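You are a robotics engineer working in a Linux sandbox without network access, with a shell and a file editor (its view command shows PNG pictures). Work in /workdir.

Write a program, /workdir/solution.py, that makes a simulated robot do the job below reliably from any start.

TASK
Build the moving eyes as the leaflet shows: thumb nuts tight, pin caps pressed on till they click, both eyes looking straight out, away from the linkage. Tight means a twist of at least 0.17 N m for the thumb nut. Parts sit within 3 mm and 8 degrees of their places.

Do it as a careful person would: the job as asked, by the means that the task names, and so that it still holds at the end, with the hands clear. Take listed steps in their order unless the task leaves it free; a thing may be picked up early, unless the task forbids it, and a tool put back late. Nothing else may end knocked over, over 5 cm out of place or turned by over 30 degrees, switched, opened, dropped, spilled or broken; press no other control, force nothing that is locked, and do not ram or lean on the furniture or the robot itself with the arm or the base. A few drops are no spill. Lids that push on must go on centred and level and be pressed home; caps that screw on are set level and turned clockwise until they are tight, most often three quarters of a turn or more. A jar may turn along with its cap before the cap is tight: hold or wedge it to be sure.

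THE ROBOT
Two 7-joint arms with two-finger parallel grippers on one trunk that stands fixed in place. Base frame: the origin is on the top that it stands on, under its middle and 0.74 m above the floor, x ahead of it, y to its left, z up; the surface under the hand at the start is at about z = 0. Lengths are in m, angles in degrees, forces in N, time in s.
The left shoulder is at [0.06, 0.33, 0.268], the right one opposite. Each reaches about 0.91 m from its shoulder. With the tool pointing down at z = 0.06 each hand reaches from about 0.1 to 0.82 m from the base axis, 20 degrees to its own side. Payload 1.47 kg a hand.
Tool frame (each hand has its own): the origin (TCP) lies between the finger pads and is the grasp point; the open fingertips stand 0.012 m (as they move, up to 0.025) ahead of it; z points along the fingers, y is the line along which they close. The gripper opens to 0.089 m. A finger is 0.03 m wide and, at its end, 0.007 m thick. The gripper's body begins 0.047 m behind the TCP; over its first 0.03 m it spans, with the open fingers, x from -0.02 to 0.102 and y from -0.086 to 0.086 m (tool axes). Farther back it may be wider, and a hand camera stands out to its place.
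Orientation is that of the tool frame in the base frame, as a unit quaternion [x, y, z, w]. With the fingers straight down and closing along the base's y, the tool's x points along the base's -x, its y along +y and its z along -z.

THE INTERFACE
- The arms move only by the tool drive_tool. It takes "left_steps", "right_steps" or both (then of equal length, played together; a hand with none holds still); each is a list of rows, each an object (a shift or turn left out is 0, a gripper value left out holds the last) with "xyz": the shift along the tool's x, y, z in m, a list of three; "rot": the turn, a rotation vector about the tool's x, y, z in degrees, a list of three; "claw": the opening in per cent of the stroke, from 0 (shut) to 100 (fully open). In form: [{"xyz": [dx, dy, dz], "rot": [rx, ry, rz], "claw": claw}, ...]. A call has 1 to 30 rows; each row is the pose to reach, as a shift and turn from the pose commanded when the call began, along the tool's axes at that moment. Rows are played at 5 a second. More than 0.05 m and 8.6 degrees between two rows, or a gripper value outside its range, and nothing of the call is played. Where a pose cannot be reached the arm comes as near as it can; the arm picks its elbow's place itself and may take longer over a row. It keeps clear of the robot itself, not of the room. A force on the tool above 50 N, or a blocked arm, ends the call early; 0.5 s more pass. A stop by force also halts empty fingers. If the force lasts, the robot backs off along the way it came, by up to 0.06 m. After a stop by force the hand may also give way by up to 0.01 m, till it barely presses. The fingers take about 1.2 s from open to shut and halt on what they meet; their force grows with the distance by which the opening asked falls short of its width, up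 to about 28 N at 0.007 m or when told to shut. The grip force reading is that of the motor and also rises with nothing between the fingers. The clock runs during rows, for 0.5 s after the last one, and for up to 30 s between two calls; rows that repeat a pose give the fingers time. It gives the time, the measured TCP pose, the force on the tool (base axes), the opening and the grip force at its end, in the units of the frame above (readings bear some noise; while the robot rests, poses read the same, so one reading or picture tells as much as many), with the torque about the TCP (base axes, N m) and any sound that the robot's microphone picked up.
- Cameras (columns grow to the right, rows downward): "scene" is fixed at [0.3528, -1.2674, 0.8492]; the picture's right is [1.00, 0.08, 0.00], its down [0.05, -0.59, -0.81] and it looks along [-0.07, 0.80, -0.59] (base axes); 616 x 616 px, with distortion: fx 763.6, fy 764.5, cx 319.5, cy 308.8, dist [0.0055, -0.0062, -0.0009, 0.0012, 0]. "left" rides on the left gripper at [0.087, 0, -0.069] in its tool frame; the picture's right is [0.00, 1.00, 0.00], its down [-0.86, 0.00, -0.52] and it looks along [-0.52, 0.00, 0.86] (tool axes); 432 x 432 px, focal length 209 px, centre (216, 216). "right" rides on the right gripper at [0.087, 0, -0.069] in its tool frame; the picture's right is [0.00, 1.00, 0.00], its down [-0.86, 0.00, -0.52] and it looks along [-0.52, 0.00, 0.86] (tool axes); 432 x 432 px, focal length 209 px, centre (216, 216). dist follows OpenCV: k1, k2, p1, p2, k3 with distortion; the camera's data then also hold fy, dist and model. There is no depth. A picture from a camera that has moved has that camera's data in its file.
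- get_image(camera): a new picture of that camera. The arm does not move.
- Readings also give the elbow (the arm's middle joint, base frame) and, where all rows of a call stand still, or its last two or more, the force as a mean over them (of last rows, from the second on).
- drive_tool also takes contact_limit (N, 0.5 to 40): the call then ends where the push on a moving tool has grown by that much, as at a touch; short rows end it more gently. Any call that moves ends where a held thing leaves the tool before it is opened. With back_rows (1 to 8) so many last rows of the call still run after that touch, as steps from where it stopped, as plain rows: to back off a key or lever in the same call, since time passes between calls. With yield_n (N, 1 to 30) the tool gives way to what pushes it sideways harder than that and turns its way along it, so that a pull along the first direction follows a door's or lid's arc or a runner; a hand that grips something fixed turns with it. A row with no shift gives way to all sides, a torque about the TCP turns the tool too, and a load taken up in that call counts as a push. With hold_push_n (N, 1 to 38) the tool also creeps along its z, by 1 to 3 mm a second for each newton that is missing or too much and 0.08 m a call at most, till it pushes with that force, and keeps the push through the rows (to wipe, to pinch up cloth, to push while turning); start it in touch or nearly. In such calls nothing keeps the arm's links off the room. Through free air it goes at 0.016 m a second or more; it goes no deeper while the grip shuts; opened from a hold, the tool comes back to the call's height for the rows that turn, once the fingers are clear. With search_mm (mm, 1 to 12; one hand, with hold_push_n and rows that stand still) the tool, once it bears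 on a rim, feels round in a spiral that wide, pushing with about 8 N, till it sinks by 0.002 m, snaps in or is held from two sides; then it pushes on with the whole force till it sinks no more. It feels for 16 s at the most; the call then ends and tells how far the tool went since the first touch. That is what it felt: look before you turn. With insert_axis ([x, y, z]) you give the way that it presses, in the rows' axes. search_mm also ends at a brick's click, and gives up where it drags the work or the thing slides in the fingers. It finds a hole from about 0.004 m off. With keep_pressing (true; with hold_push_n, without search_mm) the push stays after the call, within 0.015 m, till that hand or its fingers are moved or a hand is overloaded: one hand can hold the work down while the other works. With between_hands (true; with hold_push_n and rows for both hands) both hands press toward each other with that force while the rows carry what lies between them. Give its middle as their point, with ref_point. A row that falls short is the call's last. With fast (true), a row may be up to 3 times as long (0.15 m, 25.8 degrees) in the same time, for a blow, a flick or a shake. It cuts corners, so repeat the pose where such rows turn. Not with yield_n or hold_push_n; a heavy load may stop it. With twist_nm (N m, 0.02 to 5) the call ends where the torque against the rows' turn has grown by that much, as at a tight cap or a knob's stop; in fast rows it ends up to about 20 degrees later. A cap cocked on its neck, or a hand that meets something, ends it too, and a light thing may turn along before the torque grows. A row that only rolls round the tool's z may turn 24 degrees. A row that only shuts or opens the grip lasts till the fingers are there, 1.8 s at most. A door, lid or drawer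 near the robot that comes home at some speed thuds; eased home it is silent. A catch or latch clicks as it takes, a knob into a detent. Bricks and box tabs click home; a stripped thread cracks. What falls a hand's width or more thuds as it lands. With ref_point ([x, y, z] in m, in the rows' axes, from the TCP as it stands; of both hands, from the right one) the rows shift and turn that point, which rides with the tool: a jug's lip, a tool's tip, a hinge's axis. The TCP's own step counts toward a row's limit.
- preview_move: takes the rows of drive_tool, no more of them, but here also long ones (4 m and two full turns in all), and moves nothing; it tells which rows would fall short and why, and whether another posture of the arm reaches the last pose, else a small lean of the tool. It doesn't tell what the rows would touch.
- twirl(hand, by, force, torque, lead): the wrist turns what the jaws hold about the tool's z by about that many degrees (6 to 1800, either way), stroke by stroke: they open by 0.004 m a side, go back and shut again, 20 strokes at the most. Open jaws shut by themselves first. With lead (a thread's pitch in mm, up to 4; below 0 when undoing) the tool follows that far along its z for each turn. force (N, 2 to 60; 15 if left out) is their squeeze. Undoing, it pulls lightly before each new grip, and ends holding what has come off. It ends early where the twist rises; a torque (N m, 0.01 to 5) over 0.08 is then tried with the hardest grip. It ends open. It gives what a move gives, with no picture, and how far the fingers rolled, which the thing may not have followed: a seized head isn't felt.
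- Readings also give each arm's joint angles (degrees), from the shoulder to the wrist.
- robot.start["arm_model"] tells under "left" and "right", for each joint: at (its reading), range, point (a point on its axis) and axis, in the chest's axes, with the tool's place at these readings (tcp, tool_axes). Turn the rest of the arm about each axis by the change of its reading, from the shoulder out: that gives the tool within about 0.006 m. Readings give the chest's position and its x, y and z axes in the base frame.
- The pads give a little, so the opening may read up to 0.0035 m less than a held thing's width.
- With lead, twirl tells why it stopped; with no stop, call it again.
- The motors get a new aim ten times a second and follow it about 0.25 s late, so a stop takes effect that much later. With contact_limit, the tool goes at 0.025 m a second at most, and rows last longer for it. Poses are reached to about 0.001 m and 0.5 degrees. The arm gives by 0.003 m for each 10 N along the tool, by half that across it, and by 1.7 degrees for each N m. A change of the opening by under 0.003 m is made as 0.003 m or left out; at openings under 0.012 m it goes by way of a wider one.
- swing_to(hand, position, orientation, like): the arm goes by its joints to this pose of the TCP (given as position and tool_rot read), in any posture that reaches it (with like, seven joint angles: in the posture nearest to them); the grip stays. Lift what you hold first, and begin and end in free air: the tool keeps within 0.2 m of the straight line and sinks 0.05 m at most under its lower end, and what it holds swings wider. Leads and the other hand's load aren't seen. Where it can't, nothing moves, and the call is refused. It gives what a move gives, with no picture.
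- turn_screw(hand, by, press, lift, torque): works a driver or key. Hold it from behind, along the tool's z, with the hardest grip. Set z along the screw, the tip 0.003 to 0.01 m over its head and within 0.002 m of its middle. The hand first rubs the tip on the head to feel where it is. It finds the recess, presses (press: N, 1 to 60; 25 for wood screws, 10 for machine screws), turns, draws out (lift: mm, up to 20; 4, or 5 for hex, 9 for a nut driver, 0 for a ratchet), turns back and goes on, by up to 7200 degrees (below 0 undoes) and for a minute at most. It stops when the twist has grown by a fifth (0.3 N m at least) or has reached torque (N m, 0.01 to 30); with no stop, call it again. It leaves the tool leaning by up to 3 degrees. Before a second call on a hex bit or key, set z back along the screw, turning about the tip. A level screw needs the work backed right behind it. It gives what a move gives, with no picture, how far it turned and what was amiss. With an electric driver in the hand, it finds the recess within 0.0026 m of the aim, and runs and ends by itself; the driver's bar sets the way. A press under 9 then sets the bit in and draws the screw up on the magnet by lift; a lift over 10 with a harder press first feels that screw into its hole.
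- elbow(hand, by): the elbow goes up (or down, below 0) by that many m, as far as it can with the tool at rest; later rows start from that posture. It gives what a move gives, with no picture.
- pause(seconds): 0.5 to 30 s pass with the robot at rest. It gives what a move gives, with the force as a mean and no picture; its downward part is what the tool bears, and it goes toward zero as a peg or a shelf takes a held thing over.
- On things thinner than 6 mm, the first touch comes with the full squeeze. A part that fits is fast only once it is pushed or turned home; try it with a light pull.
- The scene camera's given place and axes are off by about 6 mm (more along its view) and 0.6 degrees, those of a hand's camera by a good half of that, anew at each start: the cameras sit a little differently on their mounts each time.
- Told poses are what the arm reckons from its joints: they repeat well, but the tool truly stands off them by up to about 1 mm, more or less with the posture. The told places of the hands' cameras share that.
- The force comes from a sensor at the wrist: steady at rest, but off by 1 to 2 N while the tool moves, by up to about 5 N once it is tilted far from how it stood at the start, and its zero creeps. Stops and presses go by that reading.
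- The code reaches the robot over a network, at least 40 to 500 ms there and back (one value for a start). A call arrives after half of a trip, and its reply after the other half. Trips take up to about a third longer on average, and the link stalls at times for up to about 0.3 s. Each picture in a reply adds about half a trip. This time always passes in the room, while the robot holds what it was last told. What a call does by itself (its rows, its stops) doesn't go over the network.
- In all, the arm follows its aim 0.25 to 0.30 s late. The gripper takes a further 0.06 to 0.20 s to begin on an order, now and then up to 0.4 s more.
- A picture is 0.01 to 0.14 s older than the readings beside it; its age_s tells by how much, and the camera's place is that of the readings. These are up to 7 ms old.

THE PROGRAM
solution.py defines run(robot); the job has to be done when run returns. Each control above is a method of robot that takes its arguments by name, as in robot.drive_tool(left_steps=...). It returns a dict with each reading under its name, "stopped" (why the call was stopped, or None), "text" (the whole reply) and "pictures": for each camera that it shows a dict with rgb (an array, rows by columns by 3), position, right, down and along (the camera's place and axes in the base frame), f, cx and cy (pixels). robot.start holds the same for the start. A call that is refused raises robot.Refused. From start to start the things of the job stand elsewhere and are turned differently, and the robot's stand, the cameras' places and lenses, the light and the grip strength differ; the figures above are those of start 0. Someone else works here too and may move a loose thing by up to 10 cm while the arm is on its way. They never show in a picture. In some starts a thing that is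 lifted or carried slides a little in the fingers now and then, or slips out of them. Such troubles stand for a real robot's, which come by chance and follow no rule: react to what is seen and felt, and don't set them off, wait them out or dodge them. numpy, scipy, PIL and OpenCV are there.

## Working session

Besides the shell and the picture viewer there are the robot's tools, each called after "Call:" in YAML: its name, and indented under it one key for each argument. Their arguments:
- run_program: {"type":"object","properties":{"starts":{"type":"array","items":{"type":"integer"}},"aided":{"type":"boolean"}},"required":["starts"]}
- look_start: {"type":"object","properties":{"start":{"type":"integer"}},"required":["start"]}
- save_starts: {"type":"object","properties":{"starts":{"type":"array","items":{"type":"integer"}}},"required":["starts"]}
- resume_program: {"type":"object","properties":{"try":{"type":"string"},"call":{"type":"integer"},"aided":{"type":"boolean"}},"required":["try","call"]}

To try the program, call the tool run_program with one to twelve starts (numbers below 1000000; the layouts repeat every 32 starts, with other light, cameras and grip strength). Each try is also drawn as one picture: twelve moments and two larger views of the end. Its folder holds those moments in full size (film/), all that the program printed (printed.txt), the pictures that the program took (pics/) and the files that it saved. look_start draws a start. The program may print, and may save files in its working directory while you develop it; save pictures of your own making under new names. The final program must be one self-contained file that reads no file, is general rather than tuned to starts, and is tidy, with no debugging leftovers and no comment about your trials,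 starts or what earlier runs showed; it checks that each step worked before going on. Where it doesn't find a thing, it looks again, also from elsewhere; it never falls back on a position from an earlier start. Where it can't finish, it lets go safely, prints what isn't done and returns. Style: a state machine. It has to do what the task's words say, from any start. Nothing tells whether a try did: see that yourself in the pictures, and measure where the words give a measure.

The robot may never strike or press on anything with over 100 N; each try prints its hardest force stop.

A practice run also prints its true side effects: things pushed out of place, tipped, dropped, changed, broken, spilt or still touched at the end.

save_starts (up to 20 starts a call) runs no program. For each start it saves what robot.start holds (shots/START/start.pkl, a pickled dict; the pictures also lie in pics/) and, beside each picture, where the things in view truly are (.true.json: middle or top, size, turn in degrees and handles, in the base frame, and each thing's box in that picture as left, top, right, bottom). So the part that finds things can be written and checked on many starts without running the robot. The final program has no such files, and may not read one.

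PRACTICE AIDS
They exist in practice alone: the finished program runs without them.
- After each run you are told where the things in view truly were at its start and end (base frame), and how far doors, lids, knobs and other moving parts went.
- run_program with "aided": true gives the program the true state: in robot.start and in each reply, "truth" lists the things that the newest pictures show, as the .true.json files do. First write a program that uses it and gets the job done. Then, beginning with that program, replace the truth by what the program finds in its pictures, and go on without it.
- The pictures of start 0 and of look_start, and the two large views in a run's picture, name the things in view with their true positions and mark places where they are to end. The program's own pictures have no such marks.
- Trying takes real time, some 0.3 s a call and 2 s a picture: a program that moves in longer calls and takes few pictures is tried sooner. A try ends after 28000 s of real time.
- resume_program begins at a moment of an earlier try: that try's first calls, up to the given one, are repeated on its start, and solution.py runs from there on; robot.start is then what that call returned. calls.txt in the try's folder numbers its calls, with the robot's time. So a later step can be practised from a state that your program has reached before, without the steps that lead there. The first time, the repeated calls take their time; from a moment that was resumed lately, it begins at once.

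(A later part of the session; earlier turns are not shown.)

```bash
cd /workdir && sed -n 315,367p src/m_job.py; cat src/a_base.py src/d_models.py
```

```text
        self.move.part = part
        return apart(part.pose, planned)

    def approach(self):
        """Goes over the part and makes sure that it still lies there."""
        move, part, kind = self.move, self.move.part, self.move.part.kind
        self.reach_for(move)
        view, shown = self.look_round(self.hand)
        seen = next((seen for seen in shown if seen.kind is kind and apart(seen.pose, part.pose)[0] < 0.02), part)
        distance, angle = self.sight(view, seen, 0.5)
        if distance > 0.012 or angle > 12 or self.planner.at_table(move) < min(0.3, 0.5 * move.score):
            self.tries += 0.5
            return State.CHOOSE
        return State.GRASP

    def grasp(self):
        """Goes down around the part, shuts the fingers and lifts it."""
        move, kind = self.move, self.move.part.kind
        self.rig.line(self.hand, backed(move.pick, (kind.height + 0.012) / -move.pick[2, 2]))
        self.close_in(move.pick)
        if self.sight(self.rig.look(self.hand), move.part, 0.4)[0] > 2.5 * MM:
            self.close_in(move.pick)
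        self.bench.loose.remove(move.part)
        self.squeeze()
        in_hand = inverse(self.tool) @ move.part.pose @ flat(move.hold * MM) @ turned(z=move.skew) @ flat(-move.hold * MM)
        if not kind.round:
            in_hand[:3, :3] = inverse(move.grasp)[:3, :3]
        in_hand[1, 3] = 0.0
        self.hold(in_hand)
        self.insertions = 0
        self.back_off(APPROACH)
        return State.CARRY if move.spot is None else State.SET_DOWN

    def set_down(self):
        """Leaves the part on a free spot of the table."""
        move, goal = self.move, self.move.spot @ inverse(self.in_hand)
        self.travel(self.hand, raised(goal, 0.04), goal)
        self.lower(raised(goal, -2 * MM), 4, 2 * MM)
        self.let_go(move.spot[:3, 3])
        if isinstance(move, Move):
            self.missing = None
            self.bench.note(Part(move.part.kind, move.spot, 0.6, 0.3))
        clear = backed(self.tool, 0.025)
        self.rig.follow(self.hand, [clear, *between(clear, raised(clear, 0.05))])
        self.look_round(self.hand)
        self.tries += 1
        return State.CHOOSE

    # ------------------------------------------------------------ fitting it

    def measure(self):
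        """Takes a picture and measures the held part, the plate and the parts that bear the place."""
        self.check_held()
"""Builds the eye mechanism of the leaflet with a two-armed robot."""
import collections
import contextlib
import dataclasses
import enum
import functools
import itertools
import math

import cv2
import numpy as np
from scipy import ndimage
from scipy.optimize import least_squares
from scipy.spatial import ConvexHull
from scipy.spatial.distance import cdist
from scipy.spatial.transform import Rotation

MM = 0.001
HANDS = ("left", "right")
UP = np.array([0.0, 0.0, 1.0])


# ---------------------------------------------------------------- poses (4 x 4 matrices)

def unit(v):
    v = np.asarray(v, float)
    return v / max(np.linalg.norm(v), 1e-12)


def wrap(angle, period=360.0):
    """The angle in degrees, brought within half a period of zero."""
    return (angle + period / 2) % period - period / 2


def rotation(vector):
    """The matrix of a rotation vector in radians."""
    return cv2.Rodrigues(np.asarray(vector, float))[0]


def pose(position=(0, 0, 0), axes=None):
    T = np.eye(4)
    T[:3, 3] = position
    if axes is not None:
        T[:3, :3] = axes
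    return T


def flat(x=0.0, y=0.0, z=0.0, yaw=0.0):
    """An upright pose, turned by yaw degrees."""
    return pose((x, y, z), rotation(UP * math.radians(yaw)))


def turned(x=0.0, y=0.0, z=0.0):
    """A pure turn by a rotation vector in degrees."""
    return pose(axes=rotation(np.radians([x, y, z])))


def inverse(T):
    return pose(-T[:3, :3].T @ T[:3, 3], T[:3, :3].T)


def carry(T, points):
    return np.asarray(points, float) @ T[:3, :3].T + T[:3, 3]


def raised(T, height):
    return flat(z=height) @ T


def backed(T, distance):
    """A tool pose drawn back along the fingers."""
    return T @ flat(z=-distance)


def yaw_of(T):
    return math.degrees(math.atan2(T[1, 0], T[0, 0]))


def tilt_of(T):
    return math.degrees(math.acos(np.clip(T[2, 2], -1, 1)))


def difference(A, B):
    """Shift (m) and rotation vector (degrees) from A to B, in the axes of A."""
    D = inverse(A) @ B
    return D[:3, 3], Rotation.from_matrix(D[:3, :3]).as_rotvec(degrees=True)


def apart(A, B):
    """Distance (m) and angle (degrees) between two poses."""
    shift, turn = difference(A, B)
    return float(np.linalg.norm(shift)), float(np.linalg.norm(turn))


def nudge(step):
    """The pose of a small step: three shifts, then a rotation vector in radians."""
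    return pose(step[:3], rotation(step[3:]))


DOWN = pose(axes=np.diag([-1.0, 1.0, -1.0]))


def downward(x, y, z, yaw=0.0):
    """A tool pose with the fingers straight down; the hand's camera looks toward yaw."""
    return flat(x, y, z, yaw) @ DOWN


# ---------------------------------------------------------------- the hand and the foot of the camera pole

POLE_FOOT = (Shape([cylinder(0, 0, 47, 0, 42), box(-40, 42, -30, 30, 42, 88), box(-110, 72, -26, 26, 88, 108)]), np.eye(4))


def finger_reach(width):
    """How far the fingertips stand ahead of the TCP at an opening."""
    return float(np.interp(width, np.array([0, 15, 28, 40, 60, 75, 89]) * MM,
                           np.array([24.4, 25.2, 25.0, 24.1, 21.2, 17.5, 12.3]) * MM))


def slab(half, outline):
    """The hull of an outline in the tool's y and z, so thick to each side."""
    return Hull([(x, y, z) for x in (-half, half) for y, z in outline])


@functools.lru_cache(maxsize=None)
def finger_shape(width):
    """The fingers and their links in the tool's frame, at an opening in mm."""
    tip, inner, knee = finger_reach(width * MM) / MM, width / 2, (52 + 0.42 * width, -35 - 0.33 * width)
    parts = ((16, rectangle(inner - 0.3, inner + 7.3, tip - 41, tip + 0.5)),
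             (9, rectangle(inner, inner + 14, tip - 42, tip - 10)),
             (14.5, [(inner, tip - 39), (inner + 16, tip - 39), (inner + 16, tip - 50), (30, -52), (8, -52)]),
             (10, [(inner + 15, tip - 41), (inner + 28, tip - 54), (inner + 15, tip - 62)]),
             (8, [(inner + 28, tip - 54), knee, (52, -52 - 0.4 * width), (inner + 15, tip - 62)]))
    return Shape([slab(half, np.array(outline) * (side, 1)) for half, outline in parts for side in (1, -1)])


@functools.lru_cache(maxsize=None)
def hand_points(width):
    """Points all over the edges of the gripper, its camera and the wrist, in the tool's frame."""
    solids = [Prism(rectangle(-24, 24, -51, 51, 9), -75, -46), Prism(rectangle(-29, 29, -52, 52, 10), -90, -75),
              Prism(rectangle(-37, 37, -52, 52, 16), -160, -90), Prism(circle(0, 0, 47, 12), -295, -160),
              box(72, 115, -18, 18, -105, -60), box(30, 90, -7, 7, -135, -90), box(-58, -28, -20, 20, -125, -78)]
    return np.vstack([solid.wire(10 * MM) for solid in solids] + [solid.wire(6 * MM) for solid in finger_shape(width).solids])


# ---------------------------------------------------------------- the kit (sizes in mm)

PLATE_TOP = 9
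PIVOTS = ((-72.5, -56.5), (7.5, -56.5))
STUDS = ((85.5, 8.5), (85.5, 68.5))
CRADLE = (61.5, 38.5)
SHAFT_X, CRANK_THROW, LEVER_HALF = -24, 13, 22.5


def plate_shape():
    top, walls = PLATE_TOP, ((20, 23, 21, 56), (20, 43, 21, 24), (20, 43, 53, 56),
                             (100, 103, 21, 56), (76.5, 103, 21, 24), (76.5, 103, 53, 56))
    return Shape([box(-112.5, 112.5, -86.5, 86.5, 4, top, side=0.3, foot=0.2), box(-95.3, 30.4, -18.45, -6.6, top, 27),
                  box(-104.6, -32.9, 43.8, 79.4, top, 27, top=0.5, side=0.3, foot=0.3),
                  *(box(*wall, top, 16.3, top=0.6, side=0.3, foot=0.3) for wall in walls),
                  *(cylinder(*pivot, 3, top, 43.5, top=0.5, foot=0.3) for pivot in PIVOTS),
                  *(cylinder(*stud, 3, top, 46.5, top=0.5, foot=0.3) for stud in STUDS)])


def pin(x, z0, z1):
    return cylinder(x, 0, 2.45, z0, z1 - 0.7, foot=0.4)


def hole(x, radius, z):
    """The rim of a hole, in a top face or, at z = 0, in the foot."""
    return mark(level(circle(x, 0, radius, 16), z), UP if z else -UP)


def bar(spacing, width, radius, *extras):
    """A flat bar with a hole at each end."""
    half = (spacing + width) / 2
    return Shape([box(-half, half, -width / 2, width / 2, 0, 8, corner=2), *extras],
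                 [hole(side * spacing / 2, radius, z) for side in (1, -1) for z in (0, 8)])


def eye_ring(x, radius):
    return mark(np.insert(circle(0, 14.3, radius), 0, x, axis=1) * MM, np.array([1.0, 0, 0]), 1.5)


@dataclasses.dataclass(eq=False)
class Kind:
    """A kind of part, upright in a frame at the middle of its foot."""
    name: str
    count: int
    shape: Shape
    paint: tuple            # its two tints, and its least and most lightness, against the table's
    width: float            # between the fingers
    tips: float             # height of the fingertips over its foot
    entry: float            # how far it goes down over its pins or into its seat
    like: tuple = (0,)      # turns after which it is the same
    round: bool = False     # it can be gripped from any side
    holds: tuple = (0,)     # where along x it can be gripped
    proud: float = 0.0      # how far over its place it stops until it is screwed or pressed home

    @property
    def height(self):
        return self.shape.corners[:, 2].max()

    def middle(self):
        """About where its weight lies."""
        hulls = [ConvexHull(solid.corners) for solid in self.shape.solids]
        return np.average([(hull.min_bound + hull.max_bound) / 2 for hull in hulls], 0, [hull.volume for hull in hulls])

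    def askew(self, T, wanted):
        """By how many degrees a part at pose T is turned from a wanted pose, in so far as that shows."""
        return 0.0 if self.like is ANY_TURN else wrap(yaw_of(T) - yaw_of(wanted), 360 / len(self.like))

    @property
    def radius(self):
        return np.linalg.norm(self.shape.corners[:, :2], axis=1).max()


ANY_TURN = tuple(range(0, 360, 15))
PLATE = plate_shape()
MOTOR = Kind("gear motor", 1, Shape([
    RoundedBox((-38, -14, 0), (8, 14, 22.2), 2.5), RoundedBox((8, -13.9, 0), (37.9, 13.9, 22), 2.6),
    cylinder(SHAFT_X, 0, 9, 21, 24.2, top=0.5, side=0, foot=0),
    box(SHAFT_X - 4, SHAFT_X + 4, -2.6, 2.6, 24.2, 32.5, top=2, side=1.5, foot=1)]), (0.07, 0.26, -0.5, 0.8), 28, 9.5, 7.5, holds=(-4,))
STRAP = Kind("motor strap", 1, bar(60, 18, 3.7), (0, -0.01, -0.3, 1.5), 18, 1.8, 16, like=(0, 180))
NUT = Kind("thumb nut", 2, Shape([cylinder(0, 0, 12.45, 4.8, 13.2), cylinder(0, 0, 6, 0, 4.8, top=0, side=0.3, foot=0.3)],
                                 [hole(0, 3, 13.2), hole(0, 3, 0)]), (0.11, 0.4, -0.9, 1.2), 24.8, 4.5, 8, like=ANY_TURN, round=True, proud=4.3)
SPACER = Kind("spacer", 2, Shape([cylinder(0, 0, 9, 0, 18)], [hole(0, 3.9, 18), hole(0, 3.9, 0)]), (0.01, 0.04, -0.1, 0.9), 18, 5, 35, like=ANY_TURN, round=True)
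LEVER = Kind("eye lever", 2, Shape([box(-31.5, 31.5, -9, 9, 0, 10, corner=2.5), box(-29.5, -15.5, -7, 7, 10, 19),
                                    pin(LEVER_HALF, 10, 26)]), (-0.14, -0.28, -0.6, 0.4), 18, 1.8, 17, holds=(-8,))
CRANK = Kind("crank wheel", 1, Shape([cylinder(0, 0, 19, 0, 11.8), pin(CRANK_THROW, 11.8, 28)], [hole(0, 3.5, 0)]), (0.32, 0.4, -0.5, 0.5), 38, 1.8, 9, round=True)
TIE = Kind("tie bar", 1, bar(80, 16, 3.2, pin(0, 8, 24)), (0.38, 0.24, -0.6, 0.4), 16, 1.8, 16, like=(0, 180))
LINK = Kind("link", 1, bar(79.2, 14, 3.1), (-0.27, 0.08, -0.5, 0.4), 14, 1.8, 16, like=(0, 180), holds=(20, -20))
CAP = Kind("pin cap", 4, Shape([cylinder(0, 0, 6.95, 0, 11, top=0.5), cylinder(0, 0, 5.1, 11, 13, side=0, foot=0)], [hole(0, 2.5, 0)]),
           (0, 0, -1.5, -0.15), 14, 6, 8, like=ANY_TURN, round=True, proud=1.8)
EYE = Kind("eyeball", 2, Shape([Ball(14.3, 20)], [eye_ring(17.1, 10.9), eye_ring(19.8, 4.65), hole(0, 14, 0), mark(level(rectangle(-7.3, 7.3, -7.3, 7.3), 0), -UP, 1.5)]), (0.01, 0.05, 0.05, 0.9), 40, 6, 9, round=True)
KINDS = (MOTOR, STRAP, NUT, SPACER, LEVER, CRANK, TIE, LINK, CAP, EYE)


@dataclasses.dataclass(eq=False)
class Step:
    """A part's place: on one point, or across two, each given as (what bears it, x, y) in that thing's frame."""
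    name: str
    kind: Kind
    z: float
    points: list
    turn: float = 0.0       # against what bears it


STEPS = (
    Step("motor", MOTOR, 9, [("plate", *CRADLE)]),
    Step("strap", STRAP, 31, [("plate", *stud) for stud in STUDS]),
    Step("first nut", NUT, 39, [("plate", *STUDS[0])]),
    Step("second nut", NUT, 39, [("plate", *STUDS[1])]),
    Step("first spacer", SPACER, 9, [("plate", *PIVOTS[0])]),
    Step("second spacer", SPACER, 9, [("plate", *PIVOTS[1])]),
    Step("first lever", LEVER, 27, [("plate", PIVOTS[0][0], PIVOTS[0][1] + LEVER_HALF)], 90),
    Step("second lever", LEVER, 27, [("plate", PIVOTS[1][0], PIVOTS[1][1] + LEVER_HALF)], 90),
    Step("crank", CRANK, 33, [("motor", SHAFT_X, 0)], -90),
    Step("tie bar", TIE, 37, [("first lever", LEVER_HALF, 0), ("second lever", LEVER_HALF, 0)]),
    Step("link", LINK, 45, [("tie bar", 0, 0), ("crank", CRANK_THROW, 0)]),
    Step("first lever's cap", CAP, 45.3, [("first lever", LEVER_HALF, 0)]),
    Step("second lever's cap", CAP, 45.3, [("second lever", LEVER_HALF, 0)]),
    Step("tie bar's cap", CAP, 53.3, [("tie bar", 0, 0)]),
    Step("crank's cap", CAP, 53.3, [("crank", CRANK_THROW, 0)]),
    Step("first eye", EYE, 37, [("first lever", -LEVER_HALF, 0)], 180),
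    Step("second eye", EYE, 37, [("second lever", -LEVER_HALF, 0)], 180),
)
```

```bash
cd /workdir && cat src/e_vision.py src/k_bench.py
```

```text
# ---------------------------------------------------------------- pictures and edge fitting

GRIPPER_ROW = 352
EDGE_CONTRAST = 0.035


def grown(mask, pixels):
    disc = cv2.getStructuringElement(cv2.MORPH_ELLIPSE, (2 * pixels + 1,) * 2)
    return cv2.dilate(mask.astype(np.uint8), disc) > 0


class View:
    """A picture from a hand camera, with the camera's pose and what the fingers hide."""

    def __init__(self, picture, hand, tool, mount, width, robot):
        self.rgb = picture["rgb"]
        self.f, self.centre = picture["f"], np.array([picture["cx"], picture["cy"]]) - 0.5
        self.hand, self.tool, self.mount, self.width, self.robot = hand, tool, mount, width, robot
        red, green, blue = np.log(self.rgb.astype(np.float32) + 20).transpose(2, 0, 1)
        light = cv2.GaussianBlur((red + green + blue) / 3, (0, 0), 0.6)
        tints = cv2.GaussianBlur(np.dstack([0.6 * (red - green), 0.6 * ((red + green) / 2 - blue)]), (0, 0), 0.8)
        self.colour = np.dstack([light, tints])

    @property
    def camera(self):
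        return self.tool @ self.mount

    @property
    def eye(self):
        return self.camera[:3, 3]

    def pixels(self, local):
        """Pixels of points in the camera's frame."""
        return self.centre + self.f * local[..., :2] / np.maximum(local[..., 2:], 1e-3)

    def project(self, points):
        return self.pixels(carry(inverse(self.camera), points))

    def rays(self, pixels):
        xy = (np.asarray(pixels, float) - self.centre) / self.f
        return np.concatenate([xy, np.ones_like(xy[..., :1])], -1) @ self.camera[:3, :3].T

    def on_level(self, pixels, z):
        rays = self.rays(pixels)
        return self.eye + rays * ((z - self.eye[2]) / np.minimum(rays[..., 2:], -1e-3))

    def inside(self, pixels, border=3):
        u, v = pixels[..., 0], pixels[..., 1]
        return (u > border) & (v > border) & (u < self.rgb.shape[1] - 1 - border) & (v < GRIPPER_ROW)

    def sample(self, image, pixels):
        pixels = np.asarray(pixels, np.float32)
        rows = pixels.reshape(-1, pixels.shape[-2], 2)
        values = cv2.remap(image, rows, None, cv2.INTER_LINEAR, borderMode=cv2.BORDER_REPLICATE)
        return values.reshape(pixels.shape[:-1] + image.shape[2:])

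    def slopes(self):
        """Per pixel, the colour gradient's square: along columns less along rows, mixed term, and sum."""
        dx = cv2.Sobel(self.colour, cv2.CV_32F, 1, 0, scale=1 / 8)
        dy = cv2.Sobel(self.colour, cv2.CV_32F, 0, 1, scale=1 / 8)
        return np.dstack([(dx * dx - dy * dy).sum(2), 2 * (dx * dy).sum(2), (dx * dx + dy * dy).sum(2)])

    def grain(self):
        """Per pixel, the edge's direction as cosine and sine of twice its angle, scaled by its clearness."""
        slopes = cv2.GaussianBlur(self.slopes, (0, 0), 0.8)
        return slopes[..., :2] / (slopes[..., 2:] + EDGE_CONTRAST ** 2)

    def cover(self, shape, T, grow=0):
        """A mask of the pixels that a shape covers, grown by so many pixels."""
        mask = np.zeros(self.rgb.shape[:2], np.uint8)
        for solid in shape.solids:
            local = carry(inverse(self.camera) @ T, solid.corners)
            if local[:, 2].min() < 0.01:
                front, back = local[local[:, 2] > 0.01], local[local[:, 2] <= 0.01]
                cuts = [a + (b - a) * (a[2] - 0.01) / (a[2] - b[2]) for a in front for b in back]
                local = np.vstack([front, *cuts])
            if len(local):
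                cv2.fillConvexPoly(mask, cv2.convexHull(np.round(self.pixels(local) * 4).astype(np.int32)), 1, shift=2)
        return grown(mask, grow)

    def blocked(self):
        """A mask of the pixels that the robot itself may cover."""
        rows, columns = np.mgrid[:self.rgb.shape[0]:2, :self.rgb.shape[1]:2]
        rays = self.rays(np.dstack([columns, rows]))
        rays /= np.linalg.norm(rays, axis=2, keepdims=True)
        offsets = self.robot[:, :3] - self.eye
        along = rays @ offsets.T
        hit = ((along > 0) & ((offsets ** 2).sum(1) - along ** 2 < (self.robot[:, 3] + 4 * MM) ** 2)).any(2)
        mask = cv2.resize((hit | (rows >= GRIPPER_ROW)).astype(np.uint8), self.rgb.shape[1::-1], interpolation=cv2.INTER_NEAREST)
        return (mask > 0) | self.cover(finger_shape(round(self.width / MM)), self.tool, 3) | self.cover(*POLE_FOOT, 2)

    def unhidden(self, points, others=()):
        """Which points are in the picture and not behind the fingers or the other (shape, pose)s."""
        seen = self.inside(self.project(points))
        for shape, T in [(finger_shape(round(self.width / MM)), self.tool), *others]:
            back = inverse(T)
            if seen.any():
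                seen[seen] = ~shape.hides(carry(back, self.eye), carry(back, points[seen]), 0.3 * MM)
        return seen


def visible_edges(view, shape, T, others=()):
    """The edge samples of a shape at pose T that show in a view."""
    eye = carry(inverse(T), view.eye)
    samples = shape.samples(eye)
    samples = samples[shape.facing(samples, eye)]
    samples = samples[view.unhidden(carry(T, samples[:, :3]), others)]
    return samples[~shape.hides(eye, samples[:, :3], -0.12 * MM)]


def edge_geometry(view, samples, T):
    """Camera-frame points, pixels, unit normals in the picture and weights of edge samples."""
    to_camera = inverse(view.camera) @ T
    local = carry(to_camera, samples[:, :3])
    pixels = view.pixels(local)
    along = view.pixels(local + samples[:, 3:6] @ to_camera[:3, :3].T) - pixels
    length = np.linalg.norm(along, axis=1) + 1e-9
    normals = np.c_[-along[:, 1], along[:, 0]] / length[:, None]
    return local, pixels, normals, samples[:, 12] * np.minimum(length / 3, 1.0)


def edge_profiles(view, samples, T, reach):
    """Looks across each edge, so many pixels far, for the picture's edges.

    Returns per sample a row of offsets in pixels, how clearly an edge shows at each (0 to 1),
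    the offset's rates by a step of the shape and by a step of the camera, and a weight.
    """
    local, pixels, normals, weights = edge_geometry(view, samples, T)
    offsets = np.arange(-reach - 1.0, reach + 1.01, 0.5)
    across = pixels[:, None] + offsets[:, None] * normals[:, None]
    aside = np.c_[normals[:, 1], -normals[:, 0]][:, None]
    profile = sum(view.sample(view.colour, across + k * aside) for k in (-1, 0, 1)) / 3
    slope = np.linalg.norm(profile[:, 2:] - profile[:, :-2], axis=2)
    before, here, after = slope[:, :-2], slope[:, 1:-1], slope[:, 2:]
    clear = here ** 2 / (here ** 2 + EDGE_CONTRAST ** 2) * ((here >= before) & (here > after))
    found = offsets[2:-2] + np.clip(0.25 * (before - after) / np.minimum(before - 2 * here + after, -1e-9), -0.25, 0.25)
    rate = np.c_[normals, -(normals * local[:, :2]).sum(1) / local[:, 2]] * (view.f / local[:, 2:])
    own = rate @ (inverse(view.camera) @ T)[:3, :3]
    return found, clear, np.c_[own, np.cross(samples[:, :3], own)], -np.c_[rate, np.cross(local, rate)], weights


def match_edges(view, samples, T, reach):
    """As edge_profiles, with only the likeliest edge for each sample."""
    found, clear, *rest = edge_profiles(view, samples, T, reach)
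    pick = np.arange(len(found)), (clear * np.exp(-(found / (reach + 0.5)) ** 2)).argmax(1)
    return found[pick], clear[pick], *rest


def robust(offsets, reach):
    return 1 / (1 + (offsets / max(0.45, 0.3 * reach)) ** 2) ** 2


def spread(x, y, z, roll, pitch, yaw):
    """Standard deviations of a pose, from mm and degrees."""
    return np.r_[np.array([x, y, z]) * MM, np.radians([roll, pitch, yaw])]


def step_between(A, B):
    shift, turn = difference(A, B)
    return np.r_[shift, np.radians(turn)]


def best_shift(views, samples, T, stiffness, guess):
    """The small level shift at which the most edges coincide with the picture's; it tells close, parallel edges apart."""
    ticks = np.linspace(-2.5, 2.5, 15) * min(np.linalg.norm(view.eye - T[:3, 3]) / view.f for view in views)
    shifts = np.array(list(itertools.product(ticks, ticks)))
    away = shifts + step_between(guess, T)[:2]
    scores = -0.5 * (away @ stiffness * away).sum(1)
    bins = np.arange(-4, 4.1, 0.25)
    for view, seen in zip(views, samples):
        if len(seen):
            found, clear, J, _, weights = edge_profiles(view, seen[::1 + len(seen) // 500], T, 4)
            table = (clear[..., None] * np.exp(-((found[..., None] - bins) / 0.7) ** 2)).max(1)
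            index = np.clip(np.round((shifts @ J[:, :2].T - bins[0]) / 0.25), 0, len(bins) - 1).astype(int)
            scores += table[np.arange(len(table)), index] @ weights
    return flat(*shifts[scores.argmax()])


def fit(views, shape, guess, sigma, others=(), frame=None):
    """Refines a pose by the edges in the views; returns it and the share of edges found.

    The guess may be off by sigma, in its own axes or in those of a frame.
    """
    axes = np.kron(np.eye(2), np.eye(3) if frame is None else guess[:3, :3].T @ frame[:3, :3])
    T, stiffness, support = guess, axes / sigma ** 2 @ axes.T, 0.0
    for count, reach in enumerate((4, 3, 2, 1.5, 1.5, 1.5)):
        if count in (0, 3):
            samples = [visible_edges(view, shape, T, others) for view in views]
        if count == 3:
            T = T @ best_shift(views, samples, T, stiffness[:2, :2], guess)
        normal = stiffness.copy()
        pull = -normal @ step_between(guess, T)
        found = total = 0.0
        for view, seen in zip(views, samples):
            if len(seen):
                offsets, clear, J, _, weights = match_edges(view, seen, T, reach)
                w = weights * clear * robust(offsets, reach)
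                normal += (J.T * w) @ J
                pull += (J.T * w) @ offsets
                found += (weights * clear * np.exp(-(offsets / 1.2) ** 2)).sum()
                total += weights.sum()
        T = T @ nudge(np.linalg.solve(normal, pull))
        support = found / (total + 1.0)
    return T, support


def sweep(views, shape, T, span, step, turns=(0,), others=()):
    """Tries a pose at level shifts within a span and at some turns; returns the best and its score."""
    ticks = np.arange(-round(span / step), round(span / step) + 1) * step
    shifts = np.array([(x, y, 0) for x in ticks for y in ticks])
    best = T, -1.0
    for turn in turns:
        posed = flat(*T[:3, 3], turn) @ pose(axes=T[:3, :3])
        scores, total = np.zeros(len(shifts)), 3.0
        for view in views:
            samples = visible_edges(view, shape, posed, others)
            samples = samples[::1 + len(samples) // 400]
            if len(samples):
                local, _, (nx, ny), weights = (part.T if k == 2 else part for k, part in enumerate(edge_geometry(view, samples, posed)))
                grain = view.sample(view.grain, view.pixels(local + (shifts @ view.camera[:3, :3])[:, None]))
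                scores += grain[..., 0] @ (weights * (nx * nx - ny * ny)) + grain[..., 1] @ (weights * 2 * nx * ny)
                total += weights.sum()
        if scores.max() / total > best[1]:
            best = pose(shifts[scores.argmax()]) @ posed, scores.max() / total
    return best


# ---------------------------------------------------------------- what is known of the bench

class Relief:
    """How high unknown things may stand on the table, carved down by each picture. It serves as a shape."""
    STEP = 0.01

    def __init__(self, floor, feet):
        self.cells = table_grid(self.STEP, -0.2, 0.95, -0.85, 0.85)
        self.levels = np.arange(0, 0.235, self.STEP)
        self.corners = np.array([self.cells[0, 0], self.cells[-1, -1] + UP * self.levels[-1]])
        self.bare = np.zeros(self.cells.shape[:2], bool)
        self.clear = np.zeros((len(self.levels),) + self.bare.shape, bool)
        self.clear[0] = carry(inverse(floor), self.cells)[..., 1] > -0.015
        for foot in feet:
            self.clear[0] |= np.linalg.norm(self.cells[..., :2] - foot[:2], axis=2) < 0.095
        self.field = None

    def carve(self, view, table, known):
        """Clears the space through which the view sees the table or things of known shape."""
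        unknown = grown(~grown(table | known, 1), 1)
        passed = grown(~grown(unknown, 6), 6)
        pixels = view.project(self.cells)
        self.bare |= view.inside(pixels) & (view.sample(table.astype(np.uint8), pixels) > 0)
        for clear, z in zip(self.clear, self.levels):
            pixels = view.project(self.cells + UP * z)
            clear |= view.inside(pixels) & (view.sample(passed.astype(np.uint8), pixels) > 0)
        self.field = None

    def distance(self, points):
        """How far each point lies from anything unknown."""
        if self.field is None:
            free = np.logical_or.accumulate(self.clear, axis=0)
            self.field = (ndimage.distance_transform_edt(np.pad(free, ((0, 6), (0, 0), (0, 0)), constant_values=True)) - 0.7) * self.STEP
        return ndimage.map_coordinates(self.field, ((points - self.cells[0, 0]) / self.STEP).T[::-1], order=1, mode="nearest")


class Bench:
    """The leaflets, the plate, the parts fitted to it and those that lie loose."""

    def __init__(self, floor, tints, feet):
        self.floor, self.tints = floor, tints
        self.relief = Relief(floor, feet)
        self.along = np.arange(-1.5, 1.5, 4 * MM)
        self.gaps = np.zeros((8, len(self.along)), bool)
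        self.room = self.fixtures()
        self.plate = None
        self.fitted = {}
        self.loose = []

    def fixtures(self):
        """The wall, the pole's foot and the leaflets; these stand wherever the table was not seen through their plane."""
        labels, _ = ndimage.label(self.gaps.sum(0) < 2)
        runs = [self.along[window] / MM for window, in ndimage.find_objects(labels)]
        boards = [board_shape(run[0] - 3, run[-1] + 3) for run in runs if run[-1] - run[0] > 100]
        return [(shape, self.floor) for shape in boards + [wall_shape()]] + [POLE_FOOT]

    def assembly(self, but=None):
        """The plate and the fitted parts as (shape, pose)s."""
        if self.plate is None:
            return []
        return [(PLATE, self.plate)] + [(part.kind.shape, self.plate @ part.pose)
                                        for name, part in self.fitted.items() if name != but]

    def top(self):
        """The height of the plate with what is fitted to it."""
        return max(carry(T, shape.corners)[:, 2].max() for shape, T in self.assembly())

    def around(self, but=None):
        """All that stands on the table but the leaflets and the assembly."""
        return [(self.relief, np.eye(4))] + [(part.kind.shape, part.pose) for part in self.loose if part is not but]

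    def clutter(self):
        """All that a hand has to pass over, with a block for the assembly."""
        block = [] if self.plate is None else [(Shape([box(-113, 113, -87, 87, 0, self.top() / MM)]), self.plate)]
        return self.around() + block

    def seat(self, step):
        """A step's place in the plate's frame, as the parts that bear it were last seen."""
        frames = [self.fitted[name].pose if name in self.fitted else np.eye(4) for name, _, _ in step.points]
        points = np.array([carry(T, (x * MM, y * MM, 0))[:2] for T, (_, x, y) in zip(frames, step.points)])
        dx, dy = points[-1] - points[0]
        yaw = math.degrees(math.atan2(dy, dx)) if len(points) > 1 else yaw_of(frames[0])
        return flat(*points.mean(0), step.z * MM, yaw + step.turn)

    def take_in(self, view, held=()):
        """Updates the loose parts, the relief and the leaflets' ends from a view; returns the parts that it shows."""
        known = np.any([np.zeros_like(view.blocked)] + [view.cover(*thing, 4) for thing in self.assembly()], axis=0)
        blocked = np.any([view.blocked] + [view.cover(*thing, 6) for thing in held], axis=0)
        scene = Scene(view, self.tints[view.hand], self.floor, known | blocked)
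        for part in list(self.loose):
            cover = view.cover(part.kind.shape, part.pose)
            if cover.sum() > 60 and scene.table[cover].mean() > 0.5:
                self.loose.remove(part)
        shown = [recognise(scene, *patch) for patch in scene.patches()]
        shown = [self.note(part) for part in shown if part and part.merit > 0.36 and part.range < 0.62]
        for part in self.loose:
            known |= view.cover(part.kind.shape, part.pose, 3)
        self.relief.carve(view, scene.table, known & ~blocked)
        heights = np.linspace(0.015, 0.12, len(self.gaps))[:, None]
        plane = np.dstack(np.broadcast_arrays(self.along, heights / math.tan(math.radians(BOARD_LEAN)), heights))
        pixels = view.project(carry(self.floor, plane))
        self.gaps |= view.inside(pixels) & (view.sample(scene.table.astype(np.uint8), pixels) > 0)
        self.room = self.fixtures()
        return shown

    def note(self, seen):
        """Enters a sighting, unless a better one of that spot is known; returns the entry that stands."""
        rivals = [part for part in self.loose if part.kind.shape.distance(
            carry(inverse(part.pose), [seen.pose[:3, 3] + UP * 4 * MM]))[0] < 0.008 or apart(part.pose, seen.pose)[0] < 0.018]
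        best = max(rivals, key=lambda part: part.trust, default=None)
        if best and best.trust > seen.trust and not (seen.merit > 0.5 and seen.range < 0.26):
            return best
        self.loose = [part for part in self.loose if part not in rivals] + [seen]
        return seen

    def clear(self, part):
        """Forgets whatever else was thought to stand where a part has been found."""
        middle = carry(part.pose, part.kind.middle)
        self.loose = [known for known in self.loose if known.kind is not part.kind or np.linalg.norm(known.pose[:3, 3] - middle) > 0.025]
        self.relief.clear[0] |= part.kind.shape.distance(carry(inverse(part.pose), self.relief.cells.reshape(-1, 3) + UP * middle[2])
                                                         ).reshape(self.relief.bare.shape) < 0.015
        self.relief.field = None

    def follow_plate(self, views, held=()):
        """Measures the plate anew, also where it has been moved; tells whether it was seen."""
        for moved in (False, True):
            guess = find_plate(views[-1], [*self.room, *held], self.fitted.values()) if moved else self.plate
            if guess is None:
                break
            guess = flat(*guess[:2, 3], 0, yaw_of(guess))
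            others = [*self.room, *held, *((part.kind.shape, guess @ part.pose) for part in self.fitted.values())]
            T, _ = sweep(views, PLATE, guess, 4 * MM, MM, (-1, 0, 1), others)
            T, support = fit(views, PLATE, T, spread(3, 3, 0.7, 0.15, 0.15, 2), others)
            if support > 0.5:
                self.plate = T
                return True
        return False

    def seen_in_place(self, step, views):
        """The pose of a step's part if the views show it in its place, or else None."""
        kind, seat, others = step.kind, self.plate @ self.seat(step), self.assembly(but=step.name)
        T, support = fit(views, kind.shape, seat, spread(1.5, 1.5, 0.3, 0.3, 0.3, 0.01 if kind.like is ANY_TURN else 4), others)
        if kind is EYE:
            view = max(views, key=lambda view: unit(carry(inverse(T), view.eye))[0])
            if abs(kind.askew(toward_iris(view, T, others), seat)) > 45 and unit(carry(inverse(T), view.eye))[0] > 0.2:
                return None
        return T if support > 0.3 and apart(T, seat)[0] < 2.8 * MM and abs(kind.askew(T, seat)) < 7 else None

    def uncovered(self):
        """The steps whose parts are fitted and not held down by another."""
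        def covers(over, part):
            edges = carry(inverse(over.pose) @ raised(part.pose, 3 * MM), part.kind.shape.edges[:, :3])
            return over.pose[2, 3] > part.pose[2, 3] and over.kind.shape.distance(edges).min() < 0

        return [step for step in STEPS if step.name in self.fitted
                and not any(covers(over, self.fitted[step.name]) for over in self.fitted.values())]

    def follow_part(self, name, views, held=()):
        """Measures a fitted part anew, within the play that it has; returns the share of its edges found."""
        part = self.fitted[name]
        others = [*self.assembly(but=name), *held]
        sigma = spread(0.8, 0.8, 0.01, 0.01, 0.01, 0.01 if part.kind.like is ANY_TURN else 3)
        T, support = fit(views, part.kind.shape, self.plate @ part.pose, sigma, others)
        if support > 0.4:
            part.pose = inverse(self.plate) @ T
        return support
```

```bash
cd /workdir && cat src/g_rig.py src/h_motion.py
```

```text
# ---------------------------------------------------------------- the robot

STROKE = 0.089
NOMINAL_MOUNT = pose((0.0867, 0, -0.0694), np.array([[0, 1, 0], unit([-0.856, 0, -0.517]), unit([-0.517, 0, 0.856])]).T)


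class Trouble(Exception):
    """A step did not go as planned; the job takes stock and tries again."""


class Refusal(Trouble):
    """The robot has turned a call down."""


class NoWay(Trouble):
    """A hand cannot be brought to a pose."""

    def __init__(self, hand, goal):
        super().__init__(f"the {hand} hand has no way to {np.round(goal[:3, 3], 3)}")
        self.hand, self.goal = hand, goal


def other(hand):
    return HANDS[1 - HANDS.index(hand)]


def between(A, B, step=0.04, turn=8.0):
    """Evenly spaced poses from after A to B."""
    shift, vector = difference(A, B)
    count = max(1, math.ceil(np.linalg.norm(shift) / step), math.ceil(np.linalg.norm(vector) / turn))
    return [A @ nudge(np.r_[shift, np.radians(vector)] * k / count) for k in range(1, count + 1)]


class Rig:
    """The robot's controls, in terms of poses in the base frame."""

    def __init__(self, robot):
        self.robot, self.state = robot, robot.start
        chest = pose(robot.start["chest position"], np.array(robot.start["chest axes"]).T)
        self.arms = {hand: Kinematics(robot.start["arm_model"][hand], chest) for hand in HANDS}
        self.mounts = {hand: NOMINAL_MOUNT for hand in HANDS}

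    def tool(self, hand):
        return pose(self.state[hand + "_position"], Rotation.from_quat(self.state[hand + "_tool_rot"]).as_matrix())

    def joints(self, hand):
        return np.array(self.state[hand + "_joint angles"], float)

    def width(self, hand):
        return self.state[hand + "_grip_width"]

    def force(self, hand):
        return np.array(self.state[hand + "_ft_force"], float)

    def call(self, control, **arguments):
        try:
            self.state = getattr(self.robot, control)(**arguments)
        except self.robot.Refused as refusal:
            raise Refusal(f"{control} was refused: {refusal}") from refusal
        return self.state

    def rows(self, hand, poses):
        """Rows for drive_tool, with turns that run on evenly past half a round."""
        tool, rows, last = self.tool(hand), [], np.zeros(3)
        for T in poses:
            shift, turn = difference(tool, T)
            last = min(turn, turn - 360 * unit(turn), key=lambda vector: np.linalg.norm(vector - last))
            rows.append({"xyz": shift.tolist(), "rot": last.tolist()})
        return rows

    def drive(self, hand, rows, **options):
        return self.call("drive_tool", **{hand + "_steps": rows}, **options)

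    def follow(self, hand, poses, rest=2):
        """Moves through free air along closely spaced poses and comes to rest at the last."""
        for first in range(0, len(poses), 19):
            part = poses[first:first + 19]
            path = [self.tool(hand), *between(self.tool(hand), part[0], 0.048, 8.4), *part[1:]]
            rows = self.rows(hand, path[1:] + part[-1:] * (rest if first + 19 >= len(poses) else 0))
            stopped = self.drive(hand, rows[:30])["stopped"] or ""
            distance, angle = apart(self.tool(hand), part[-1])
            if "left the tool" in stopped:
                raise Trouble(f"the part slipped out of the {hand} hand")
            if stopped or distance > 0.012 or angle > 4:
                if stopped:
                    reached = np.argmin([np.dot(apart(self.tool(hand), T), (1, 0.005)) for T in path])
                    self.drive(hand, self.rows(hand, between(self.tool(hand), path[max(reached - 1, 0)], 0.02)))
                raise NoWay(hand, poses[-1])

    def line(self, hand, T, step=0.04, rest=2):
        self.follow(hand, between(self.tool(hand), T, step), rest)

    def swing(self, hand, joints):
        """Moves by the joints to a posture, in stretches so short that the robot has no cause for a detour."""
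        arm, start = self.arms[hand], self.joints(hand)
        for like in np.linspace(start, joints, max(1, math.ceil(abs(joints - start)[:6].max() / 50)) + 1)[1:]:
            T = arm.chain(like)[0]
            try:
                stopped = self.call("swing_to", hand=hand, position=T[:3, 3].tolist(), like=like.tolist(),
                                    orientation=Rotation.from_matrix(T[:3, :3]).as_quat().tolist())["stopped"] or ""
            except Refusal:
                stopped = ""
                course = [arm.chain(posture)[0] for posture in np.linspace(self.joints(hand), like, 13)]
                self.follow(hand, [U for A, B in zip(course, course[1:]) for U in between(A, B)], rest=0)
            if "left the tool" in stopped:
                raise Trouble(f"the part slipped out of the {hand} hand")
            if stopped or abs(self.joints(hand) - like).max() > 30:
                raise NoWay(hand, arm.chain(joints)[0])

    def in_reach(self, hand, poses):
        """Asks the robot whether it could move along these poses from where it stands."""
        keep = np.unique(np.linspace(0, len(poses) - 1, 30).round().astype(int))
        try:
            reply = self.robot.preview_move(**{hand + "_steps": self.rows(hand, [poses[k] for k in keep])})
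        except self.robot.Refused:
            return False
        return "fall short" not in reply["text"]

    def grip(self, hand, width):
        return self.drive(hand, [{"claw": float(np.clip(100 * width / STROKE, 0, 100))}])

    def view_of(self, hand, picture):
        axes = Rotation.from_matrix(np.array([picture[name] for name in ("right", "down", "along")]).T).as_matrix()
        tool = pose(self.tool(hand)[:3, 3], axes @ NOMINAL_MOUNT[:3, :3].T)
        robot = np.vstack([POLE, self.spheres(other(hand)), links(self.spheres(hand), last=4)])
        return View(picture, hand, tool, self.mounts[hand], self.width(hand), robot)

    def look(self, hand):
        return self.view_of(hand, self.robot.get_image(camera=hand)["pictures"][hand])

    def spheres(self, hand):
        return self.arms[hand].spheres(self.joints(hand))


# ---------------------------------------------------------------- free-air motion

PARKED = np.array([95.0, -25, 0, 70, 0, 135, 90])       # folded high, with the shoulder's bulge toward the back
LAST_JOINT_ROOM = 12
VIA_HEIGHTS = (0.0, 0.1, 0.13, 0.17, 0.24, 0.33)


def gap_to(points, things):
    """The least gap between points and some (shape, pose)s, up to 5 cm."""
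    gap = 0.05
    low, high = points.min(0) - gap, points.max(0) + gap
    for shape, place in things:
        corners = carry(place, shape.corners)
        if (corners.max(0) > low).all() and (corners.min(0) < high).all():
            near = points[points[:, 2] < corners[:, 2].max() + gap]
            gap = min(gap, shape.distance(carry(inverse(place), near)).min(initial=1.0))
    return gap


def hand_gap(T, width, things):
    return gap_to(carry(T, hand_points(round(width / MM))), things)


def arm_gaps(spheres, rival, room):
    """How far an arm keeps from itself and a rival set of spheres, and how far its limbs keep from the room."""
    limbs = links(spheres, 2, 6)
    return (min(gap_between(links(spheres, last=2), links(spheres, first=6)), gap_between(spheres, rival)),
            min((shape.distance(carry(inverse(place), limbs[:, :3])) - limbs[:, 3]).min() for shape, place in room))


class Passage:
    """Judges an arm's postures on the way between two; near an end that is tight itself, it may pass as tightly."""
    MARGINS = np.array([8, 20, 30, 22, 15, 30]) * MM

    def __init__(self, mover, hand, ends):
        self.arm, self.room, self.clutter = mover.rig.arms[hand], mover.room, mover.clutter
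        self.points = np.vstack([hand_points(round(mover.rig.width(hand) / MM)), mover.loads[hand]])
        self.rival = np.vstack([POLE, mover.rig.spheres(other(hand))])
        self.ends = np.array([self.arm.chain(joints)[0][:3, 3] for joints in ends])
        gaps = np.array([self.gaps(joints) for joints in ends])
        self.least = gaps - 0.3 * abs(gaps) - MM

    def gaps(self, joints):
        """What is left to the joints' limits (a millimetre for each degree), for the arm, and for the hand with its load."""
        points = carry(self.arm.chain(joints)[0], self.points)
        return np.array([min(self.arm.slack(joints), self.arm.roll_left(joints)) * MM,
                         *arm_gaps(self.arm.spheres(joints), self.rival, self.room),
                         gap_to(points, self.room), gap_to(points, self.clutter), points[:, 2].min()])

    def admits(self, joints):
        away = np.linalg.norm(self.ends - self.arm.chain(joints)[0][:3, 3], axis=1)
        return (self.gaps(joints) >= np.minimum(self.MARGINS, (self.least + 0.03 * away[:, None]).min(0))).all()

    def along(self, joints, poses):
        """The postures from this one along some poses, as far as they are admitted."""
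        course = [joints]
        for T in poses:
            joints = self.arm.track(joints, T)
            if joints is None or not self.admits(joints):
                break
            course.append(joints)
        return course

    def through(self, stations):
        """Whether the arm can swing from each of these postures to the next."""
        for a, b in zip(stations, stations[1:]):
            count = math.ceil(max(abs(b - a)[:4].sum() / 4, abs(b - a)[4:].sum() / 12))
            order = sorted(range(1, count + 1), key=lambda k: -(k & -k))
            if not all(self.admits(a + (b - a) * k / count) for k in order):
                return False
        return True

    def detour(self, start, target):
        """Postures that lead round what is in the way, found by growing branches from both ends; None if they do not meet."""
        random, trees = np.random.default_rng(0), ([[start]], [[target]])
        low, high = np.minimum(start, target) - 45, np.maximum(start, target) + 45
        for side in (0, 1) * 250:
            aim = random.uniform(low, high)
            branch = min(trees[side], key=lambda branch: abs(branch[-1] - aim).sum())
            tip = branch[-1] + (aim - branch[-1]) * random.uniform(8, 30) / abs(aim - branch[-1]).max()
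            if self.through([branch[-1], tip]):
                trees[side].append([*branch, tip])
                facing = min(trees[1 - side], key=lambda branch: abs(branch[-1] - tip).sum())
                if self.through([tip, facing[-1]]):
                    return self.shortened([*branch, tip, *facing[::-1]][::1 - 2 * side])
        return None

    def shortened(self, way):
        """The way without the postures that can be skipped."""
        skip = next((k for k in range(len(way) - 1, 1, -1) if self.through([way[0], way[k]])), 1)
        return [way[0], *self.shortened(way[skip:])] if len(way) > 2 else way


class Mover:
    """Plans and drives ways that keep a hand, its load and its arm off what stands around. The idle arm is parked."""

    def __init__(self, rig):
        self.rig = rig
        self.room = []
        self.clutter = []
        self.loads = {hand: np.zeros((0, 3)) for hand in HANDS}
        self.rivals = {hand: np.vstack([POLE, rig.arms[other(hand)].spheres(PARKED)]) for hand in HANDS}

    def ease_from(self, hand, joints, poses):
        """How easily an arm goes from a posture through some poses: from 1 down to 0, and 0 where it cannot."""
        arm, least = self.rig.arms[hand], 1.0
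        for T in poses:
            joints = None if joints is None or least <= 0 else arm.track(joints, T, steps=15)
            if joints is None:
                return 0.0
            robot, room = arm_gaps(arm.spheres(joints), self.rivals[hand], self.room)
            least = min(least, arm.slack(joints) / 20, (arm.roll_left(joints) - LAST_JOINT_ROOM) / 25,
                        (robot - 3 * MM) / 0.035, (room - 8 * MM) / 0.035)
        return max(least, 0.0)

    def posture(self, hand, *poses):
        """How easily an arm goes through some poses, and in which posture it begins."""
        arm, best = self.rig.arms[hand], (0.0, None)
        for wrist in (0, *TURNED_WRISTS * (arm.polar(poses[-1][:3, 3])[0] < 0.3)):
            worth = 0.25 if wrist else 1.0
            if best[0] < worth:
                joints = arm.solve(poses[0], wrist)
                best = max(best, (worth * self.ease_from(hand, joints, poses), joints), key=lambda option: option[0])
        return best

    def ease(self, hand, *poses):
        return self.posture(hand, *poses)[0]

    def ways(self, arm, passage, start, target):
        """Yields the postures to swing through, from one over the start to one over the target; low and direct ways first."""
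        columns = []
        for joints in (start, target):
            T = arm.chain(joints)[0]
            columns.append(passage.along(joints, [raised(T, lift) for lift in np.arange(0.02, 0.345 - T[2, 3], 0.02)]))
        for height in VIA_HEIGHTS:
            ends = [next((joints for joints in column if arm.chain(joints)[0][2, 3] > height - 0.01), column[-1]) for column in columns]
            turns = np.array([(arm.bearing(arm.chain(joints)[0]), joints[6]) for joints in ends])
            yield ends
            stations = [arm.upright(radius, height) for radius in (0.42, 0.3, 0.52) if height] + [PARKED] * (height == VIA_HEIGHTS[-1])
            for station, stops in itertools.product(stations, ([turns.mean(0)], turns[:1], turns[1:], turns)):
                yield [ends[0], *(np.r_[bearing, station[1:6], roll] for bearing, roll in stops), ends[1]]

    def swing(self, hand, target):
        """Lifts the hand as far as is needed and swings it to a posture, or over it; tells whether there is a way."""
        arm, tool = self.rig.arms[hand], self.rig.tool(hand)
        start = self.present(hand)
        passage = Passage(self, hand, (start, target))
        way = next(filter(passage.through, self.ways(arm, passage, start, target)), None) or passage.detour(start, target)
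        if way is None:
            return False
        if way[0] is not start:
            self.rig.line(hand, raised(tool, arm.chain(way[0])[0][2, 3] - tool[2, 3]), rest=0)
        for joints in way[1:]:
            self.rig.swing(hand, joints)
        return True

    def present(self, hand):
        """The arm's posture, made to agree with the told pose of its tool."""
        joints = self.rig.arms[hand].track(self.rig.joints(hand), self.rig.tool(hand))
        return self.rig.joints(hand) if joints is None else joints

    def parked(self, hand):
        return abs(self.rig.joints(hand) - PARKED).max() < 15

    def park(self, hand):
        if not self.parked(hand):
            self.swing(hand, PARKED)

    def is_near(self, hand, poses, target, ease):
        """Whether a straight move brings the arm to the first of some poses in a posture that is about as good as the target."""
        distance, angle = apart(self.rig.tool(hand), poses[0])
        if distance > 0.15 or angle > 100:
            return False
        start, line = self.present(hand), between(self.rig.tool(hand), poses[0])
        course = Passage(self, hand, (start, target)).along(start, line)
        return len(course) > len(line) and abs(course[-1] - target)[:6].max() < 25 and self.ease_from(hand, course[-1], poses) > 0.7 * ease

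    def travel(self, hand, goal, *onward):
        """Takes the hand through free air to a pose from which it can go onward."""
        ease, target = self.posture(hand, goal, *onward)
        if ease:
            self.park(other(hand))
            if self.is_near(hand, [goal, *onward], target, ease) or self.swing(hand, target):
                line = between(self.rig.tool(hand), goal)
                if self.rig.in_reach(hand, [*line, *onward]):
                    self.rig.follow(hand, line)
                    return
        raise NoWay(hand, [goal, *onward][:2][-1])
```

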